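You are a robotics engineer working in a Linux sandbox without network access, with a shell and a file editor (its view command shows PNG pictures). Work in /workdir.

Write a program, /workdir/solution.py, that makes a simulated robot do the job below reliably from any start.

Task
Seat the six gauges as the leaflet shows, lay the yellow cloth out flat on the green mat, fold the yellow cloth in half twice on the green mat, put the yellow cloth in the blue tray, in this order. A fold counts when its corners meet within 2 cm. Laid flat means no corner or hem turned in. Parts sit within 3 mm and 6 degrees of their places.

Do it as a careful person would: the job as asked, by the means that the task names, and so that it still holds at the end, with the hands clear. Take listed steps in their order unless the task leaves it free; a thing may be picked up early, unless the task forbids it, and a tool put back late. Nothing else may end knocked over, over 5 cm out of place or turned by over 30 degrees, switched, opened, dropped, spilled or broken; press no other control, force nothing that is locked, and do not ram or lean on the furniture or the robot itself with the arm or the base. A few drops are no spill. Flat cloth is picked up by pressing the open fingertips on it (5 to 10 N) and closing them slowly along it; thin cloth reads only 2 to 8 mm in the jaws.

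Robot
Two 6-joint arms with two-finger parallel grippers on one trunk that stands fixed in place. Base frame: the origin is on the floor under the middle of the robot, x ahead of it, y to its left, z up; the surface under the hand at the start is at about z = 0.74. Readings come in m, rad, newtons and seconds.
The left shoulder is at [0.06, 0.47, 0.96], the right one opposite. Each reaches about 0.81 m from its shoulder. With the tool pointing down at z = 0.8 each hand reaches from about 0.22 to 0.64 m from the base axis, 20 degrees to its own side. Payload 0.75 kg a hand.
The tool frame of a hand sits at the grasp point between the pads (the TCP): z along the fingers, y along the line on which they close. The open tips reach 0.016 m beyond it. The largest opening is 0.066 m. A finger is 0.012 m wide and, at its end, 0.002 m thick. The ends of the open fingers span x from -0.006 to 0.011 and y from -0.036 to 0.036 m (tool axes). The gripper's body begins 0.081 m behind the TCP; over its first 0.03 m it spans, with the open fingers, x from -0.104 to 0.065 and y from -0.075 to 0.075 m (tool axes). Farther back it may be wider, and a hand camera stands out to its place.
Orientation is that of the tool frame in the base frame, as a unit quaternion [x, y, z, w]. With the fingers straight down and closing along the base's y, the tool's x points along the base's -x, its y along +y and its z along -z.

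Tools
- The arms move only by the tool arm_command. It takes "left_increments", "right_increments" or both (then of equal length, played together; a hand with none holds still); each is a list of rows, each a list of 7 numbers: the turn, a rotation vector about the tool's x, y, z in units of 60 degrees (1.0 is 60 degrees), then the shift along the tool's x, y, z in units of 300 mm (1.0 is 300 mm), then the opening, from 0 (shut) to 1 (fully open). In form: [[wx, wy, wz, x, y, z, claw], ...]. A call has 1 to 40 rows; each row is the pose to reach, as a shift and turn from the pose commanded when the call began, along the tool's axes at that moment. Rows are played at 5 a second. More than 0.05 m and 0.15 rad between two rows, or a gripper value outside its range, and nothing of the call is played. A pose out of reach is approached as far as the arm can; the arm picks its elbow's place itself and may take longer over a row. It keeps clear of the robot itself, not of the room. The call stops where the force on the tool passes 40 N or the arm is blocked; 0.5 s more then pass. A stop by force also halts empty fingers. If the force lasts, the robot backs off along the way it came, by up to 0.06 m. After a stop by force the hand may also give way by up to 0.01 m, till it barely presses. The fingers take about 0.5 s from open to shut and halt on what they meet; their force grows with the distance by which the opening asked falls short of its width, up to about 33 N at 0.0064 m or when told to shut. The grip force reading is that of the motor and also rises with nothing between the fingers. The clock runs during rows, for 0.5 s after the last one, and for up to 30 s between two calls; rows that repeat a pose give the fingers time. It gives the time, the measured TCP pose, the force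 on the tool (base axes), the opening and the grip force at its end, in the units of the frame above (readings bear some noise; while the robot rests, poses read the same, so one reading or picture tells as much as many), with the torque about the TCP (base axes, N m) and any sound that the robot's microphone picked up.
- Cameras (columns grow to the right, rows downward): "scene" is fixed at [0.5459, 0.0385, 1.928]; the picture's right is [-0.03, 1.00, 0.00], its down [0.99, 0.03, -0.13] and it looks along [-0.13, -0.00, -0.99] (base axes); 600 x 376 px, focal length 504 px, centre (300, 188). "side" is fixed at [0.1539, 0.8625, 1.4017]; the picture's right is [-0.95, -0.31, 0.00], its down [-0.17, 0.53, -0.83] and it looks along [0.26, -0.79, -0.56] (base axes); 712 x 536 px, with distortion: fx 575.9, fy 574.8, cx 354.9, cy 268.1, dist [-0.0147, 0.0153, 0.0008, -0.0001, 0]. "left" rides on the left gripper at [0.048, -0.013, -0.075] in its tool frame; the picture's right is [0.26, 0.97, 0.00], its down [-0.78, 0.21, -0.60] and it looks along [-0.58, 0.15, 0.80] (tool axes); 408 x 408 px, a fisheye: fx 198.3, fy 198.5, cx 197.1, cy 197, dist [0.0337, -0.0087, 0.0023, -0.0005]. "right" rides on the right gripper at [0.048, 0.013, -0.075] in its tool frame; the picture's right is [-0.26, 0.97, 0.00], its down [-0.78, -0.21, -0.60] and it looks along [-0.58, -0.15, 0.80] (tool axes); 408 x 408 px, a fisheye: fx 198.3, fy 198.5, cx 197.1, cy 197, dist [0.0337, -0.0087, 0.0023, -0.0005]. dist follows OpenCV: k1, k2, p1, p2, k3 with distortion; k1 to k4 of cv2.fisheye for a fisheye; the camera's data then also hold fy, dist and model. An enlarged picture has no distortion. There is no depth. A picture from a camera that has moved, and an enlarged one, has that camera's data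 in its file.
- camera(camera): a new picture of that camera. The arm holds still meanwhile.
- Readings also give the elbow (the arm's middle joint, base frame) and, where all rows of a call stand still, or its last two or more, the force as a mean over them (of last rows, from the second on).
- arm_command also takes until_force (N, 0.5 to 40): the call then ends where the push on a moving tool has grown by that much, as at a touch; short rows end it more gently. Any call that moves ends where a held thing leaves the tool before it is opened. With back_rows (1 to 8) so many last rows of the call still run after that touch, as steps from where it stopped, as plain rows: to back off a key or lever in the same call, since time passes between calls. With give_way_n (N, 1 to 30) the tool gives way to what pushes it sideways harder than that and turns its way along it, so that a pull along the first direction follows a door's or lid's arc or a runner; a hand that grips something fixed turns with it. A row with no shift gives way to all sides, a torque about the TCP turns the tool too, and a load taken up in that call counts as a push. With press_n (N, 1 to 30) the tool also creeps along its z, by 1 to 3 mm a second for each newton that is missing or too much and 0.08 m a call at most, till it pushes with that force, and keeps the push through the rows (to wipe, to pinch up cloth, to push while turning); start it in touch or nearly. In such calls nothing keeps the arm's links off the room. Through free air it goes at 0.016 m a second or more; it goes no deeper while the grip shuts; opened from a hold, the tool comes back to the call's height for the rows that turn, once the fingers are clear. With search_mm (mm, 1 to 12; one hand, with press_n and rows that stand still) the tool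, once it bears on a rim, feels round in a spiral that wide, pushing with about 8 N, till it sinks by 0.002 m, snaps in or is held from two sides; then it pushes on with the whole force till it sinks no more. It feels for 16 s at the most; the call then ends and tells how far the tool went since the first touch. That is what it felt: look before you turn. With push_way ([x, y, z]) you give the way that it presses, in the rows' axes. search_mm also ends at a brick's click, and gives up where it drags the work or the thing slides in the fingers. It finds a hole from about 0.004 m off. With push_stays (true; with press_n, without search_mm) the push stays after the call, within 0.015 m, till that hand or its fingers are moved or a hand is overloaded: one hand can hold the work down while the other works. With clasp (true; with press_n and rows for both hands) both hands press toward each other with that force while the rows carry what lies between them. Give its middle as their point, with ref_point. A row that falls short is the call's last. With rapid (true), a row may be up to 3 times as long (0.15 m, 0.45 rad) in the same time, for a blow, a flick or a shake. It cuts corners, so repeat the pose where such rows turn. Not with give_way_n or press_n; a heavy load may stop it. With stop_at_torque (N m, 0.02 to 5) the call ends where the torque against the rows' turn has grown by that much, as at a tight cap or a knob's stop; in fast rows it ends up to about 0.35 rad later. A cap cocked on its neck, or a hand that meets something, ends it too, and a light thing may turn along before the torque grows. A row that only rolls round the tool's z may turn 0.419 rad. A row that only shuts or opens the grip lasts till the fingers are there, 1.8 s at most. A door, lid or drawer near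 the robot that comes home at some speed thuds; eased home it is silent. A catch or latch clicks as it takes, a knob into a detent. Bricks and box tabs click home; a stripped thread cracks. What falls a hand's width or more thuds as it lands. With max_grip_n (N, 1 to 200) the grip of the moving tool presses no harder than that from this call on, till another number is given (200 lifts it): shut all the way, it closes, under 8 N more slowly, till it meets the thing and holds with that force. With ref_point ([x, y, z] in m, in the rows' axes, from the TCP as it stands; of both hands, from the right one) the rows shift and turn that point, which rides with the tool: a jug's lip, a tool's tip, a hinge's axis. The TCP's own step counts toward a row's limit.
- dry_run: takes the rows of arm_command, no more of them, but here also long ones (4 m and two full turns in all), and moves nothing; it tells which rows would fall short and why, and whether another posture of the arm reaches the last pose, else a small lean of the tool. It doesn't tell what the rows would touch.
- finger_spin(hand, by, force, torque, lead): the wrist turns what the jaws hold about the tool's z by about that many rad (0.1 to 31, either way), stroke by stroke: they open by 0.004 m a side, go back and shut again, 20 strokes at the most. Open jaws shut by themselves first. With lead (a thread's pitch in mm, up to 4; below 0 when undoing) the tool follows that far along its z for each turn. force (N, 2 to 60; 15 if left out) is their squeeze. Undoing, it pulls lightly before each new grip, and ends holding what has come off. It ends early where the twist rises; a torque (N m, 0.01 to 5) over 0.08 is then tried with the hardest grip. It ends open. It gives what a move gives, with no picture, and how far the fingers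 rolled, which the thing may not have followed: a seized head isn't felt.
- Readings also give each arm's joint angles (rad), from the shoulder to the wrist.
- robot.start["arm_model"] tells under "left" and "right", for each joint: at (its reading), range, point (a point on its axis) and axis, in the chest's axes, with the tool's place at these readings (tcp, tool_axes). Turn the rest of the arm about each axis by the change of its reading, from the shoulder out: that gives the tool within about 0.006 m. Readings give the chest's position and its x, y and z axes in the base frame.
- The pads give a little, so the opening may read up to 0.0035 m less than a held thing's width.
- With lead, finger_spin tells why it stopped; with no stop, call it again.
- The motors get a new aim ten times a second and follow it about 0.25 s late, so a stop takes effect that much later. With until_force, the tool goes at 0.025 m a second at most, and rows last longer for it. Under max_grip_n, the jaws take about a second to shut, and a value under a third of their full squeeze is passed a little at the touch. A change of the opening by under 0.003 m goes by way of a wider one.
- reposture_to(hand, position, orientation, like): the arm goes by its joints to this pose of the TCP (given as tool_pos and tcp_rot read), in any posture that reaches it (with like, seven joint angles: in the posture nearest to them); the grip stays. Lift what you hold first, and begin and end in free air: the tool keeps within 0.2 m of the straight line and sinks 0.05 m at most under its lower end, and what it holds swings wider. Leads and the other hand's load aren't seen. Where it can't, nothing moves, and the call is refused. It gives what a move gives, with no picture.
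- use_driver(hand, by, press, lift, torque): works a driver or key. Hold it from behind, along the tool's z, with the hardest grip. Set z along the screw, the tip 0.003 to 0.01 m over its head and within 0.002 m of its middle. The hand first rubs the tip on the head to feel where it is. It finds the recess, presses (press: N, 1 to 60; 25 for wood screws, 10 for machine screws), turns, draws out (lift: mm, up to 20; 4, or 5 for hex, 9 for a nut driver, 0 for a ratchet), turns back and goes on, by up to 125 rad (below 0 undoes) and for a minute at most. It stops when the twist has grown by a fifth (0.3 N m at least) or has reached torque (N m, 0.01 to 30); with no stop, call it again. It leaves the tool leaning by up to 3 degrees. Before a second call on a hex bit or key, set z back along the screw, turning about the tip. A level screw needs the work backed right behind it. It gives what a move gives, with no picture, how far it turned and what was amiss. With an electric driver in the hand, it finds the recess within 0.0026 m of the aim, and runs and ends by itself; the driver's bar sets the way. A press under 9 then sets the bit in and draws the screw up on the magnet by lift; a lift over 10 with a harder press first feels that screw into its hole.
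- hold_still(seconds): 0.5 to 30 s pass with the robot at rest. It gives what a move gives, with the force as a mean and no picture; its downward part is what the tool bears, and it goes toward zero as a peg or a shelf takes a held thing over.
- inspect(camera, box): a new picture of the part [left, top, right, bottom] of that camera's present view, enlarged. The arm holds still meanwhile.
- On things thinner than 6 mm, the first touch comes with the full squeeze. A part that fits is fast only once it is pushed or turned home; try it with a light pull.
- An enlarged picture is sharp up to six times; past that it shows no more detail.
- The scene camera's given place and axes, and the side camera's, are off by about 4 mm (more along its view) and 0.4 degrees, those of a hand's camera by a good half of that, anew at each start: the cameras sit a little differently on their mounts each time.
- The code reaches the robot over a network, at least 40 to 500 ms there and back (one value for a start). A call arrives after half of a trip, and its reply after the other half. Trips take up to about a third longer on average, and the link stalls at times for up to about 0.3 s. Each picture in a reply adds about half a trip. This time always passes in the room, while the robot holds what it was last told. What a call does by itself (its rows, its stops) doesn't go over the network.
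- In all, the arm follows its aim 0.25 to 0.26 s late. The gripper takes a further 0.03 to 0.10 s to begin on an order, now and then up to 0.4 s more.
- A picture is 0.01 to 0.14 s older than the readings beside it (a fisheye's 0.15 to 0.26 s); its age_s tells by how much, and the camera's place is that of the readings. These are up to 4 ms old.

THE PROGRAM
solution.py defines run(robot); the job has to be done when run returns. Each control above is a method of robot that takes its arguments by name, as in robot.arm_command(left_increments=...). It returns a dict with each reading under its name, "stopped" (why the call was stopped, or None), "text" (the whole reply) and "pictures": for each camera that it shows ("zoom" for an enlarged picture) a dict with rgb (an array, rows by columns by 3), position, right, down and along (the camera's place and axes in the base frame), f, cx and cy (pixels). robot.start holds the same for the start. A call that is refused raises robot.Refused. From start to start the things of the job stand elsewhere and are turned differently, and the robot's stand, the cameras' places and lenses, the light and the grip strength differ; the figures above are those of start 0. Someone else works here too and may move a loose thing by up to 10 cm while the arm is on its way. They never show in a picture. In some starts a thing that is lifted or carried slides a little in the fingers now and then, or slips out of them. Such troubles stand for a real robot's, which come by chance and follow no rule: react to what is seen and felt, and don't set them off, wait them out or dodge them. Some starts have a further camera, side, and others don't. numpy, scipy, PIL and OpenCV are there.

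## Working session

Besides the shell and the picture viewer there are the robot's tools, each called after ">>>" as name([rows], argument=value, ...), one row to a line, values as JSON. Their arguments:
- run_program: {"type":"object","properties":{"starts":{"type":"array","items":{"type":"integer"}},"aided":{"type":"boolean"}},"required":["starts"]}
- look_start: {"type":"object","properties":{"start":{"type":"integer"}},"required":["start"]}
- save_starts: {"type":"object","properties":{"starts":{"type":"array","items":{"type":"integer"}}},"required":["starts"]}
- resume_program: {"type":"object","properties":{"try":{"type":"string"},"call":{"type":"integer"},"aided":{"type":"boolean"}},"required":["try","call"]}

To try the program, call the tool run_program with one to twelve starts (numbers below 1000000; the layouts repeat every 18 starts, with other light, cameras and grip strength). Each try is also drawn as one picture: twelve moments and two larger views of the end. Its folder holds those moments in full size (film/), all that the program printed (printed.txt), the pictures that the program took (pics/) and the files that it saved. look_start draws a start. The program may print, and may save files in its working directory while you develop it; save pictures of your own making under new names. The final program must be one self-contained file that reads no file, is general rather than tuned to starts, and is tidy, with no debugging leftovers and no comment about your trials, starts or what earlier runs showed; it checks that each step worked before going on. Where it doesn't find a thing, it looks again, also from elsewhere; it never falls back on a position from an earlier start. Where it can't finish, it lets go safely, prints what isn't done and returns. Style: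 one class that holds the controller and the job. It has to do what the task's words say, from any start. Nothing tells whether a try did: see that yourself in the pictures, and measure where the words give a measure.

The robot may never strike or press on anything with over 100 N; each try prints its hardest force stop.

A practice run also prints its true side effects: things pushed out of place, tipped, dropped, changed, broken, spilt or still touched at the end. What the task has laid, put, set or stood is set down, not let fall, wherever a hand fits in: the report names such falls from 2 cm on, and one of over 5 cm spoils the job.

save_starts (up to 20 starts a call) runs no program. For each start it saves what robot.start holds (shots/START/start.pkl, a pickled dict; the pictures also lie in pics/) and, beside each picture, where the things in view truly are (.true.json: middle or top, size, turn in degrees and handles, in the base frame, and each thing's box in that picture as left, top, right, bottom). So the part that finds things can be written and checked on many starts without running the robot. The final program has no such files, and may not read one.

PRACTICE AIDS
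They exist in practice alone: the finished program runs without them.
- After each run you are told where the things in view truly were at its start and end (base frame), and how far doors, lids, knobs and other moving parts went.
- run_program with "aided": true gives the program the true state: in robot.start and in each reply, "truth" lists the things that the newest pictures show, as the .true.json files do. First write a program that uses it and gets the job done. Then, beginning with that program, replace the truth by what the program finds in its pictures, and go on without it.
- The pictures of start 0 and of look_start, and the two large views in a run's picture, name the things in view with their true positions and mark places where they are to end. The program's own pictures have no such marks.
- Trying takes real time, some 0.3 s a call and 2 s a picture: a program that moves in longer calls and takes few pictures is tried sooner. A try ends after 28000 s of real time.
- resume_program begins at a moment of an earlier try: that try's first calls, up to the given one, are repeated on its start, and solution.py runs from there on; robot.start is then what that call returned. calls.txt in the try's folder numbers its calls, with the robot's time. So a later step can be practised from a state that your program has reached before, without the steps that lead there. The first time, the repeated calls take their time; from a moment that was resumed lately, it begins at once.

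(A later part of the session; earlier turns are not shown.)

```bash
cd /workdir; cat src/p4_gauges.py
```

```text
#BEGIN CONSTANTS
STAND_TOP = 0.77
PEG_TOP = 0.784
STAND_SIZE = np.array([0.112, 0.208])
PLUG_FOOT = 0.022
Gauge = namedtuple("Gauge", "name radius height bore seat seat_radius seat_z rim_z")
GAUGES = (Gauge("green plug", 0.010, 0.076, 0, (0.030, 0.076), 0.0105, 0.754, STAND_TOP),
          Gauge("orange plug", 0.012, 0.076, 0, (0.030, 0.028), 0.0125, 0.754, STAND_TOP),
          Gauge("blue plug", 0.014, 0.076, 0, (0.030, -0.022), 0.0145, 0.754, STAND_TOP),
          Gauge("black plug", 0.016, 0.076, 0, (0.030, -0.074), 0.0165, 0.754, STAND_TOP),
          Gauge("small ring", 0.0215, 0.016, 0.009, (-0.025, 0.048), 0.0086, STAND_TOP, PEG_TOP),
          Gauge("large ring", 0.0265, 0.020, 0.014, (-0.025, -0.044), 0.0136, STAND_TOP, PEG_TOP))
PAD = np.array([0.002, 0.0, 0.008])
ENTRY_LEAN = 10
#END CONSTANTS
    # ---------------------------------------------------------------- seeing the gauges

    @staticmethod
    def edge_field(image):
        """Edges as complex numbers with their direction doubled, about 1 strong along their ridge."""
        down, across = np.gradient(np.log(blur(image.astype(np.float32), 1.0) + 10), axis=(0, 1))
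        field = ((down + 1j * across) ** 2).sum(-1)
        return field / (cv2.dilate(np.abs(field).astype(np.float32), disc(3)) + 0.02 ** 2)

    def is_steel(self, rgb):
        red, yellow, light = self.tints(rgb)
        return (red > -0.2) & (red < 0.11) & (yellow < 0.15) & (yellow > -0.3) & (light > 4.3)

    def find_circle(self, pictures, guess, reach, z, radii, steel=None, step=0.0005, avoid=()):
        """The best place near a guess for concentric level circles with, perhaps, a band of steel: place and score."""
        half = np.ceil((np.ones(2) * reach + max(radii)) / step).astype(int) + 4
        points = self.plane(np.asarray(guess)[:2] - half * step, 2 * half + 1, z, step)
        image = self.mosaic(pictures, points)
        field = self.edge_field(image)
        size = int(max(radii) / step) + 2
        offset = np.arange(-size, size + 1)[:, None] + 1j * np.arange(-size, size + 1)
        rings = sum(np.clip(1 - np.abs(np.abs(offset) - radius / step), 0, 1) for radius in radii)
        kernel = rings / rings.sum() * np.exp(2j * np.angle(offset))
        score = sum(cv2.filter2D(part(field).astype(np.float32), -1, part(kernel)) for part in (np.real, np.imag))
        if steel:
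            band = (np.abs(offset) * step > steel[0]) & (np.abs(offset) * step < steel[1])
            score *= cv2.filter2D(self.is_steel(image).astype(np.float32), -1, band / band.sum())
        score[(np.abs(points[..., :2] - guess[:2]) > reach).any(-1)] = 0
        for middle, radius in avoid:
            score[length(points[..., :2] - middle[:2]) < radius] = 0
        row, column = np.clip(np.unravel_index(score.argmax(), score.shape), 1, np.array(score.shape) - 2)
        near = np.s_[row - 1:row + 2, column - 1:column + 2]
        weight = (score[near] - score[near].min() + 1e-9) ** 2
        return (points[near][..., :2] * weight[..., None]).sum((0, 1)) / weight.sum(), float(score.max())

    def find_gauge(self, pictures, gauge, foot, reach, **more):
        """Where near a guess an upright gauge has its foot, going by its top face: place and score."""
        radii = [gauge.radius, gauge.bore] if gauge.bore else [gauge.radius]
        steel = (max(gauge.bore + 0.002, 0.65 * gauge.radius), gauge.radius - 0.0012)
        place, score = self.find_circle(pictures, foot, reach, foot[2] + gauge.height, radii, steel, **more)
        return at(place, foot[2]), score

    def seat(self, gauge):
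        """Where the foot of a seated gauge is."""
        middle, yaw = self.stand
        return at(middle + gauge.seat @ np.array([way(yaw), way(yaw + 90)]), gauge.seat_z)

    def fit_seats(self, pictures, reach):
        """Fits the stand to its holes and pegs, or to the gauges that sit there. Returns how well each fits."""
        layout, found = np.array([complex(*gauge.seat) for gauge in GAUGES]), []
        for gauge in GAUGES:
            empty = self.find_circle(pictures, self.seat(gauge), reach, gauge.rim_z, [gauge.seat_radius])
            found.append(max(empty, self.find_gauge(pictures, gauge, self.seat(gauge), reach), key=lambda hit: hit[1]))
        marks, scores = np.array([complex(*place[:2]) for place, _ in found]), np.array([score for _, score in found])
        weights = scores ** 4 + 1e-9
        for _ in range(6):
            middles = np.average(layout, weights=weights), np.average(marks, weights=weights)
            spin = np.exp(1j * np.angle((weights * np.conj(layout - middles[0]) * (marks - middles[1])).sum()))
            middle = middles[1] - spin * middles[0]
            weights = scores ** 4 / (1 + (np.abs(middle + spin * layout - marks) / 0.001) ** 2) + 1e-9
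        self.stand = np.array([middle.real, middle.imag]), np.degrees(np.angle(spin))
        return weights ** 0.25

    def find_stand(self, pictures):
        """Finds the brown stand from above."""
        points = self.plane(self.mat + [-0.22, 0.04], (215, 300), STAND_TOP, 0.002)
        red, yellow, light = self.tints(self.mosaic(pictures, points))
        brown = ((red > 0.06) & (red > yellow) & (light < 5.05) & (light > 3.6)).astype(np.uint8)
        brown = largest_blob(cv2.morphologyEx(brown, cv2.MORPH_OPEN, disc(2)))
        if brown.sum() * 0.002 ** 2 < 0.006:
            raise Trouble("the gauge stand is not in view")
        middle, size, angle = cv2.minAreaRect(points[brown][:, :2].astype(np.float32))
        fits = []
        for yaw in angle + 90 * (size[0] > size[1]) + np.array([0, 180]):
            self.stand = np.array(middle), yaw
            fits.append(([self.fit_seats(pictures, reach) for reach in (0.012, 0.003)][-1], self.stand))
        quality, self.stand = max(fits, key=lambda fit: fit[0].sum())
        self.log("stand", quality, *self.stand)  #dbg
        if (quality > 0.4).sum() < 3:
            raise Trouble("the holes and pegs of the gauge stand are not in view")

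    def fit_edges(self, picture, edges, moves, spans, doubts):
        """Lays a model's edges, given as pairs of close points, on those of a picture. Each move tells how
        the points shift with one parameter. Returns the parameters and how well each point then fits."""
        field = self.edge_field(cv2.resize(picture["rgb"], None, fx=2, fy=2, interpolation=cv2.INTER_CUBIC))
        along = np.diff(self.project(picture, edges), axis=1)[:, 0] @ [1j, 1]
        crossing = -np.conj(along / np.abs(along)) ** 2
        moves = np.array([np.broadcast_to(move, edges[:, 0].shape) for move in moves])

        def fits(changes):
            pixels = 2 * self.project(picture, edges[:, 0] + np.tensordot(changes, moves, 1)) + 0.5
            return (ndimage.map_coordinates(field, [pixels[..., 1], pixels[..., 0]], order=1) * crossing).real

        def search(change, chosen, scale, count):
            changes = np.tile(change, (count ** len(chosen), 1))
            grid = list(itertools.product(np.linspace(-scale, scale, count), repeat=len(chosen)))
            changes[:, list(chosen)] += np.array(spans)[list(chosen)] * grid
            scores = fits(changes).mean(1) - 0.01 * np.log1p((changes / doubts) ** 2).sum(1)
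            return scores.max(), changes[scores.argmax()]

        results = []
        for order in ((0, 1), (2, 3)), ((2, 3), (0, 1)), ((0, 2), (1, 3)):
            change = np.zeros(len(moves))
            for chosen in order:
                change = search(change, chosen, 1, 37)[1]
            results.append(search(search(change, (0, 1, 2), 0.2, 9)[1], range(3, len(moves)), 0.3, 9))
        change = max(results, key=lambda result: result[0])[1]
        for scale, chosen in itertools.product((0.15, 0.06, 0.03), itertools.combinations(range(len(moves)), 2)):
            change = search(change, chosen, scale, 7)[1]
        return change, fits(change[None])[0]

    @staticmethod
    def arc(middle, radius, front, side, angles):
        """Edges along a circle."""
        return [[middle + radius * way(angle + nudge) @ [front, side] for nudge in (0, 1)] for angle in angles]

    def fit_stand(self, picture):
        """Fits the stand to a hand camera's picture. Returns how much higher than known it seems from there."""
        middle, yaw = self.stand
        edges = []
        for side in range(4):
            out, along = at(way(yaw + 90 * side), 0), at(way(yaw + 90 * side + 90), 0)
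            centre, half = at(middle, 0) + out * STAND_SIZE[side % 2] / 2, STAND_SIZE[1 - side % 2] / 2 - 0.01
            for z in [STAND_TOP] + [TABLE_Z] * int((picture["place"] - centre) @ out > 0.01):
                edges += [centre + z * UP + np.outer([slide, slide + 0.001], along) for slide in np.arange(-half, half, 0.004)]
        for gauge in GAUGES:
            edges += self.arc(at(self.seat(gauge), gauge.rim_z), gauge.seat_radius, *np.eye(3)[:2], range(0, 360, 20))
        edges = np.array(edges)
        edges = edges[length(self.project(picture, edges[:, 0]) - picture["centre"]) < 205]
        below = at(picture["place"], STAND_TOP)
        change, fits = self.fit_edges(picture, edges, [*np.eye(3)[:2], np.cross(UP, edges[:, 0] - below), UP],
                                      [0.007, 0.007, 0.05, 0.004], [0.004, 0.004, 0.02, 0.002])
        self.log("fit stand", change * [1e3, 1e3, 57.3, 1e3], (fits > 0.6).sum(), len(fits))  #dbg
        if (fits > 0.6).sum() < max(28, 0.15 * len(fits)):
            raise Trouble("the gauge stand is no longer where it stood")
        self.stand = middle + change[:2] + change[2] * np.cross(UP, at(middle, 0) - below)[:2], yaw + np.degrees(change[2])
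        return change[3]

    def fit_held(self, picture, gauge):
        """Fits the held gauge's rims to a picture, to renew its foot and its axis in the tool's axes."""
        place, axes = self.tool_pose("left", picture)
        up = axes @ self.held[1]
        top = place + axes @ self.held[0] + gauge.height * up
        side = unit(np.cross(up, picture["place"] - top))
        front = np.cross(side, up)
        rims = [(0, gauge.radius, 180), (gauge.height, gauge.radius, 66)]
        rims += [(0, gauge.bore, 180)] if gauge.bore else [(0.008, gauge.radius, 60), (gauge.height - PLUG_FOOT, gauge.radius, 110)]
        edges = np.concatenate([self.arc(top - depth * up, radius, front, side, range(-half, half, 6))
                                for depth, radius, half in rims])
        pad = place + axes @ PAD
        moves = [axes[:, 0], axes[:, 2], *(np.cross(axis, edges[:, 0] - pad) for axis in (side, front)), axes[:, 1]]
        change, fits = self.fit_edges(picture, edges, moves, [0.012, 0.012, 0.3, 0.15, 0.002], [0.002, 0.002, 0.05, 0.03, 0.001])
        self.log("held", gauge.name, change * [1e3, 1e3, 57.3, 57.3, 1e3], fits.mean())  #dbg
        if fits.mean() < 0.27:
            raise Trouble(f"the {gauge.name} gauge has shifted in the fingers")
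        swing = turn(change[2:4] @ [side, front] @ axes)
        self.held = PAD + swing @ (self.held[0] - PAD) + change[[0, 4, 1]], swing @ self.held[1]

    def on_stand(self, point, margin=0.0):
        middle, yaw = self.stand
        return (np.abs(np.array([way(yaw), way(yaw + 90)]) @ (point[:2] - middle)) < STAND_SIZE / 2 - margin).all()

    def spot_gauges(self, pictures, middle, reach):
        """Adds the upright gauges that pictures show to those known."""
        for least in (0.65, 0.55, 0.48):
            for gauge in [gauge for gauge in GAUGES[::-1] if gauge not in self.places]:
                taken = [(place, other.radius + gauge.radius - 0.003) for other, place in self.places.items()]
                place, score = self.find_gauge(pictures, gauge, at(middle, TABLE_Z), reach, step=MAP_STEP, avoid=taken)
                if score > least:
                    self.places[gauge] = self.along_sight(pictures[0], gauge, place)

    def along_sight(self, picture, gauge, foot, z=None):
        """The foot of a gauge whose top looks as if it stood at this one, if it is at another height."""
        pixel = self.project(picture, foot + UP * gauge.height)
        if z is None:
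            z = STAND_TOP if self.on_stand(self.along_sight(picture, gauge, foot, STAND_TOP)) else self.ground(foot)
        return at(self.on_plane(picture, pixel, z + gauge.height), z)

    def look_at_gauges(self, pictures=None):
        """Finds the stand, the gauges that stand upright, and the outlines of everything else."""
        low, high = self.mat + [-0.22, 0.0], self.mat + [0.21, 0.64]
        if pictures is None:
            self.park(*HANDS)
            pictures = [self.take("scene")] + self.take_tiles(low, high)
        self.dump("gauges", pictures=pictures, mat=self.mat, truth=self.robot._last.get("truth"))  #dbg
        self.find_stand(pictures)
        self.overhead = pictures[0]
        self.seated = [gauge for gauge in self.seated if self.find_gauge(pictures, gauge, self.seat(gauge), 0.0025)[1] > 0.42]
        self.places = {gauge: self.seat(gauge) for gauge in self.seated}
        self.spot_gauges(pictures, (low + high) / 2, (high - low) / 2)
        for middle in self.mat + [[-0.05, 0.46], [0.06, 0.34], [-0.07, 0.24]]:
            if len(self.places) < len(GAUGES):
                place = at(middle - [0.03, 0], 0.92)
                self.reach_over("left", place, self.easy_axes("left", place, pitch=15), 1.0)
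                picture = self.locate("left")
                for gauge in GAUGES:
                    if gauge not in self.places and self.sits(picture, gauge):
                        self.seated.append(gauge)
                        self.places[gauge] = self.seat(gauge)
                self.spot_gauges([picture], middle, 0.14)
        points = self.plane(low, ((high - low) / 0.002).astype(int), TABLE_Z + 0.01, 0.002)
        things = cv2.morphologyEx(1 - self.is_bench(self.mosaic(pictures, points), 0), cv2.MORPH_OPEN, disc(2))
        seen = cv2.erode(self.sample(pictures[0], points)[1].astype(np.uint8), disc(4)) > 0
        self.outlines = points[(things > cv2.erode(things, disc(1))) & seen][::2, :2]
        self.log("gauges", {g.name: np.round(p, 4).tolist() for g, p in self.places.items()}, len(self.outlines))  #dbg

    def sits(self, picture, gauge):
        """Whether a hand camera's picture shows a gauge fully down in its seat."""
        place, score = self.find_gauge([picture], gauge, self.seat(gauge), 0.005)
        self.log("check", gauge.name, (place - self.seat(gauge)) * 1e3, score)  #dbg
        return score > 0.42 and length(place - self.seat(gauge)) < 0.004

    def posts(self, but=None):
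        """The things around the stand as upright posts, leaving out one gauge."""
        outlines = self.outlines
        if but in self.places:
            outlines = outlines[length(outlines - self.places[but][:2]) > but.radius + 0.008]
        posts = [(x, y, gauge.radius, z + gauge.height) for gauge, (x, y, z) in self.places.items() if gauge != but]
        return np.array(posts + [(*point, 0.001, STAND_TOP) for point in outlines])

    # ---------------------------------------------------------------- handling the gauges

    @staticmethod
    def grip_place(gauge, foot, axes):
        """Where the tool is when it holds a gauge whose foot is at this point."""
        return foot + UP * (0.0125 if gauge.bore else gauge.height - 0.004) - axes @ PAD

    def grip_yaw(self, gauge, foot, pitch, posts, play, lean=0):
        """The best heading for the hand at a gauge with its foot at this point: cost and heading."""
        bearing, best = self.bearing("left", foot), (np.inf, None)
        for swing in sorted(range(-130, 131, 10), key=abs):
            axes, leant = (tool_axes(bearing + swing, pitch - more) for more in (0, lean))
            place = self.grip_place(gauge, foot, axes)
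            distances, bends = np.array([self.stretch("left", place, axes), self.stretch("left", place, leant)]).T
            cost = 0.1 * abs(swing) + 300 * max(0, 0.28 - distances.min()) + 300 * max(0, distances.max() - 0.53)
            cost += 30 * max(0, 0.55 - bends.min())
            if cost < best[0] and 0.2 < distances.min() and distances.max() < 0.57 and 0.3 < bends.min() and bends.max() < 2:
                gap = self.clearance(place, axes, min(MAX_OPENING, 2 * gauge.radius + play), posts)
                cost += 3000 * max(0, 0.008 - gap) + 1000 * (gap < 0.002)
                best = min(best, (cost, bearing + swing))
        return best

    def plan_transfer(self, gauge):
        """Orientations of the hand for taking a gauge and for seating it, with the same lean."""
        if gauge not in self.places:
            raise Trouble(f"the {gauge.name} gauge is not in view")
        posts, plans = self.posts(but=gauge), []
        seat, lean = self.seat(gauge), -ENTRY_LEAN if gauge.bore else ENTRY_LEAN
        for pitch in range(2, 47, 4):
            take = self.grip_yaw(gauge, self.places[gauge], pitch, posts, 0.016)
            put = self.grip_yaw(gauge, seat, pitch, posts[posts[:, 3] > STAND_TOP], 0.006, lean)
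            plans.append((take[0] + put[0] + 0.3 * abs(pitch - 14), pitch, take[1], put[1]))
        cost, pitch, take, put = min(plans)
        self.log("plan", gauge.name, cost, pitch, take, put)  #dbg
        if not np.isfinite(cost):
            raise Trouble(f"the {gauge.name} gauge is out of reach")
        return tool_axes(take, pitch), tool_axes(put, pitch)

    @staticmethod
    def claw_for(gauge, play):
        return min(1.0, (2 * gauge.radius + play) / MAX_OPENING)

    def lower_to(self, grip):
        """Lowers the open left hand to a place, again if it comes to rest beside it."""
        for _ in range(3):
            self.trim("left")
            self.move(pace=0.012, left=[{"to": grip + UP * 0.035}, {"to": grip}])
            miss = self.pose("left")[0] - grip
            if length(miss[:2]) < 0.0025 and abs(miss[2]) < 0.003:
                return

    def hover(self, gauge, axes):
        """Looks at a gauge from just above it. Returns where its foot is, or None if it is in its seat."""
        foot = self.places[gauge]
        raised = self.on_stand(foot, -0.01)
        self.reach_over("left", self.grip_place(gauge, foot, axes) + UP * (0.06 if raised else 0.045), axes, self.claw_for(gauge, 0.016))
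        picture = self.locate("left")
        if raised:
            self.fit_stand(picture)
            if self.sits(picture, gauge):
                return None
            guesses = [self.along_sight(self.overhead, gauge, foot, z) for z in np.arange(TABLE_Z, PEG_TOP + 0.006, 0.002)]
            hits = [self.find_gauge([picture], gauge, guess, 0.003) for guess in guesses]
            foot = max(zip(hits, guesses), key=lambda hit: hit[0][1] - 40 * length(hit[0][0] - hit[1]))[0][0]
        place, score = self.find_gauge([picture], gauge, foot, 0.01)
        self.log("hover", gauge.name, place, (place - foot) * 1e3, score); self.dump("hover", picture=picture, gauge=gauge.name, foot=foot)  #dbg
        if score < 0.42:
            raise Trouble(f"the {gauge.name} gauge is no longer where it stood")
        return place

    def pick_gauge(self, gauge, foot, axes):
        """Grips a gauge that stands upright, and notes its foot and its axis in the tool's axes."""
        self.lower_to(self.grip_place(gauge, foot, axes))
        place, axes = self.pose("left")
        self.move(rest=0, left={"claw": 0, "rows": 2})
        self.log("GRIP", gauge.name, self.opening("left"), (foot - place) @ axes * 1e3)  #dbg
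        if abs(self.opening("left") - 2 * gauge.radius + 0.001) > 0.0025:
            raise Trouble(f"the fingers missed the {gauge.name} gauge")
        self.held = (foot - place) @ axes * [1, 0, 1], UP @ axes

    def sight(self, gauge):
        """Looks at the held gauge and at the stand. Returns where the gauge's foot is from its seat's rim."""
        picture = self.locate("left")
        self.dump("sight", picture=picture, gauge=gauge.name, held=self.held, stand=self.stand)  #dbg
        self.fit_held(picture, gauge)
        rise = self.fit_stand(picture)
        place, axes = self.tool_pose("left", picture)
        self.log("SIGHT", (place + axes @ self.held[0] - at(self.seat(gauge), gauge.rim_z + rise)) * 1e3, np.degrees((axes @ self.held[1])[:2]))  #dbg
        return place + axes @ self.held[0] - at(self.seat(gauge), gauge.rim_z + rise)

    def foot_to(self, point, axes, lean=np.zeros(3)):
        """A waypoint near these tool axes that stands the held gauge on a point, upright but for a lean."""
        foot, up = self.held
        axes = turn(lean) @ turn(np.cross(axes @ up, UP)) @ axes
        return {"to": point - axes @ foot, "axes": axes}

    def enter_seat(self, gauge, axes):
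        """Slides the tilted gauge outward and down to its seat, where its low edge catches and centres it."""
        ahead = unit(at(axes[:, 2], 0))
        frame = np.array([ahead, np.cross(UP, ahead), UP])
        lean = frame[1] * np.radians(-ENTRY_LEAN if gauge.bore else ENTRY_LEAN)
        self.carry(at(self.seat(gauge) - 0.02 * ahead, gauge.rim_z + 0.03), axes)
        self.sight(gauge)
        self.trim("left", self.held[0])
        for aside in (0, 0, 0.0007, -0.0007, 0, 0.0014, -0.0014):
            rim, start = at(self.seat(gauge), gauge.rim_z), np.array([-0.006, aside, 0.004])
            self.move(pace=0.007, left=[self.foot_to(rim + shift @ frame, axes, lean)
                                        for shift in ([-0.018, aside, 0.022], [-0.012, aside, 0.011])])
            self.move(pace=0.004, left={"by": start @ frame - self.sight(gauge)})
            off = frame @ self.sight(gauge) - start
            self.log("MISS", 0, off * 1e3)  #dbg
            if abs(off[1]) < 0.0018 and off[0] < 0.003:
                steps = np.array([[0.005, 0, -0.0037] - off, [0.003, 0, -0.002], [0.0005, 0, -0.003]])
                self.move(pace=0.003, left=[{"by": step @ frame} for step in steps])
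                off = self.sight(gauge)
                self.log("TRY", frame @ off * 1e3, np.degrees(frame[:2] @ self.pose("left")[1] @ self.held[1]))  #dbg
                if length(off[:2]) < 0.0028 and -0.002 <= off[2] < 0.0007:
                    self.move(pace=0.003, left=self.foot_to(at(self.seat(gauge), gauge.rim_z - 0.005), axes))
                    off = self.sight(gauge)
                    self.log("MORE", frame @ off * 1e3, np.degrees(frame[:2] @ self.pose("left")[1] @ self.held[1]))  #dbg
                if length(off[:2]) < 0.003 and off[2] < -0.002:
                    self.move(pace=0.004, left=[self.foot_to(self.seat(gauge) + UP * depth, axes) for depth in (0.009, -0.001)])
                    off = self.sight(gauge)
                    self.log("DEEP", frame @ off * 1e3, np.degrees(frame[:2] @ self.pose("left")[1] @ self.held[1]))  #dbg
                    if length(off[:2]) < 0.004 and gauge.rim_z + off[2] < gauge.seat_z + 0.006:
                        return
            self.move(pace=0.007, rest=0, left={"by": UP * (0.014 - off[2])})
        raise Trouble(f"the {gauge.name} gauge does not enter its seat")

    def release(self, gauge):
        self.held = None
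        self.move(rest=0, left={"claw": self.claw_for(gauge, 0.008), "rows": 2})
        self.move(pace=0.015, left={"by": UP * 0.05})

    def carry(self, point, axes):
        """Carries the held gauge, over the others if it is far, until its foot is at a point."""
        place, now_axes = self.goal["left"]
        foot, route = place + now_axes @ self.held[0], []
        for part in np.linspace(0, 1, 4 * int(length((point - foot)[:2]) > 0.03)):
            turned = turn(part * turn_of(axes @ now_axes.T)) @ now_axes
            for lean in np.radians(range(0, 50, 3)):
                waypoint = self.foot_to(at(foot + part * (point - foot), 0.845), turned, lean * turned[:, 1])
                if self.stretch("left", waypoint["to"], waypoint["axes"])[1] > 0.4:
                    break
            route.append(waypoint)
        self.move(pace=0.03, left=route + [self.foot_to(point, axes)])

    def set_down(self, gauge):
        """Stands the held gauge on a free place that is in easy reach."""
        posts, axes = self.posts(but=gauge), self.goal["left"][1]
        pitch = np.degrees(np.arccos(-(turn(np.cross(axes @ self.held[1], UP)) @ axes)[2, 2]))
        spots = self.plane(self.mat + [-0.15, 0.06], (8, 14), TABLE_Z, 0.03).reshape(-1, 3)
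        room = (length(spots[:, None, :2] - posts[:, :2]) - posts[:, 2]).min(1)
        plans = [(*self.grip_yaw(gauge, spot, pitch, posts, 0.008), index) for index, spot in enumerate(spots)
                 if room[index] > 0.04 and self.on_mat(spot, 0.035) == self.on_mat(spot, -0.035) and not self.on_stand(spot)]
        _, yaw, index = min(plans, key=lambda plan: plan[0] - 200 * min(room[plan[2]], 0.08) - 5 * self.on_mat(spots[plan[2]]))
        foot, axes = at(spots[index], self.ground(spots[index])), tool_axes(yaw, pitch)
        self.carry(foot + UP * 0.03, axes)
        with contextlib.suppress(Trouble):
            self.fit_held(self.locate("left"), gauge)
        self.trim("left", self.held[0])
        self.move(pace=0.006, left=self.foot_to(foot - UP * 0.002, axes))
        self.release(gauge)

    def free_hand(self):
        """Opens the left hand, after lowering whatever gauge it still holds onto what is below."""
        if self.held is not None and self.opening("left") > 0.01:
            place, axes = self.goal["left"]
            with contextlib.suppress(Trouble):
                self.move(pace=0.008, options={"until_force": 15},
                          left=self.foot_to(at(place + axes @ self.held[0], TABLE_Z - 0.002), axes))
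        self.held = None
        self.move(rest=0, left={"claw": max(self.claw["left"], min(1.0, (self.opening("left") + 0.008) / MAX_OPENING))})

    def seat_gauge(self, gauge):
        """Takes one gauge to its seat; if that fails while it is held, it is set down again."""
        take, put = self.plan_transfer(gauge)
        foot = self.hover(gauge, take)
        if foot is not None:
            self.pick_gauge(gauge, foot, take)
            try:
                self.enter_seat(gauge, put)
            except Trouble as trouble:
                self.log("TROUBLE held", trouble)  #dbg
                if self.opening("left") > gauge.radius:
                    self.set_down(gauge)
                raise
            self.release(gauge)
            picture = self.locate("left")
            self.fit_stand(picture)
            if not self.sits(picture, gauge):
                raise Trouble(f"the {gauge.name} gauge does not sit in its place")
        self.seated.append(gauge)
        self.places[gauge] = self.seat(gauge)

    def seat_gauges(self):
        """Seats the plugs and then the rings, as the leaflet shows, and checks them from above."""
        self.look_at_gauges(self.tiles)
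        self.park("right")
        for _ in range(8):
            try:
                for gauge in GAUGES:
                    if gauge not in self.seated:
                        self.save_state(f"g{self.robot._n}")  #dbg
                        self.seat_gauge(gauge)
            except Trouble as trouble:
                print("Trying again:", trouble)
                self.log("TROUBLE", trouble)  #dbg
                self.free_hand()
            self.look_at_gauges()
            if len(self.seated) == len(GAUGES):
                return
        raise Trouble("not all gauges could be seated")
```

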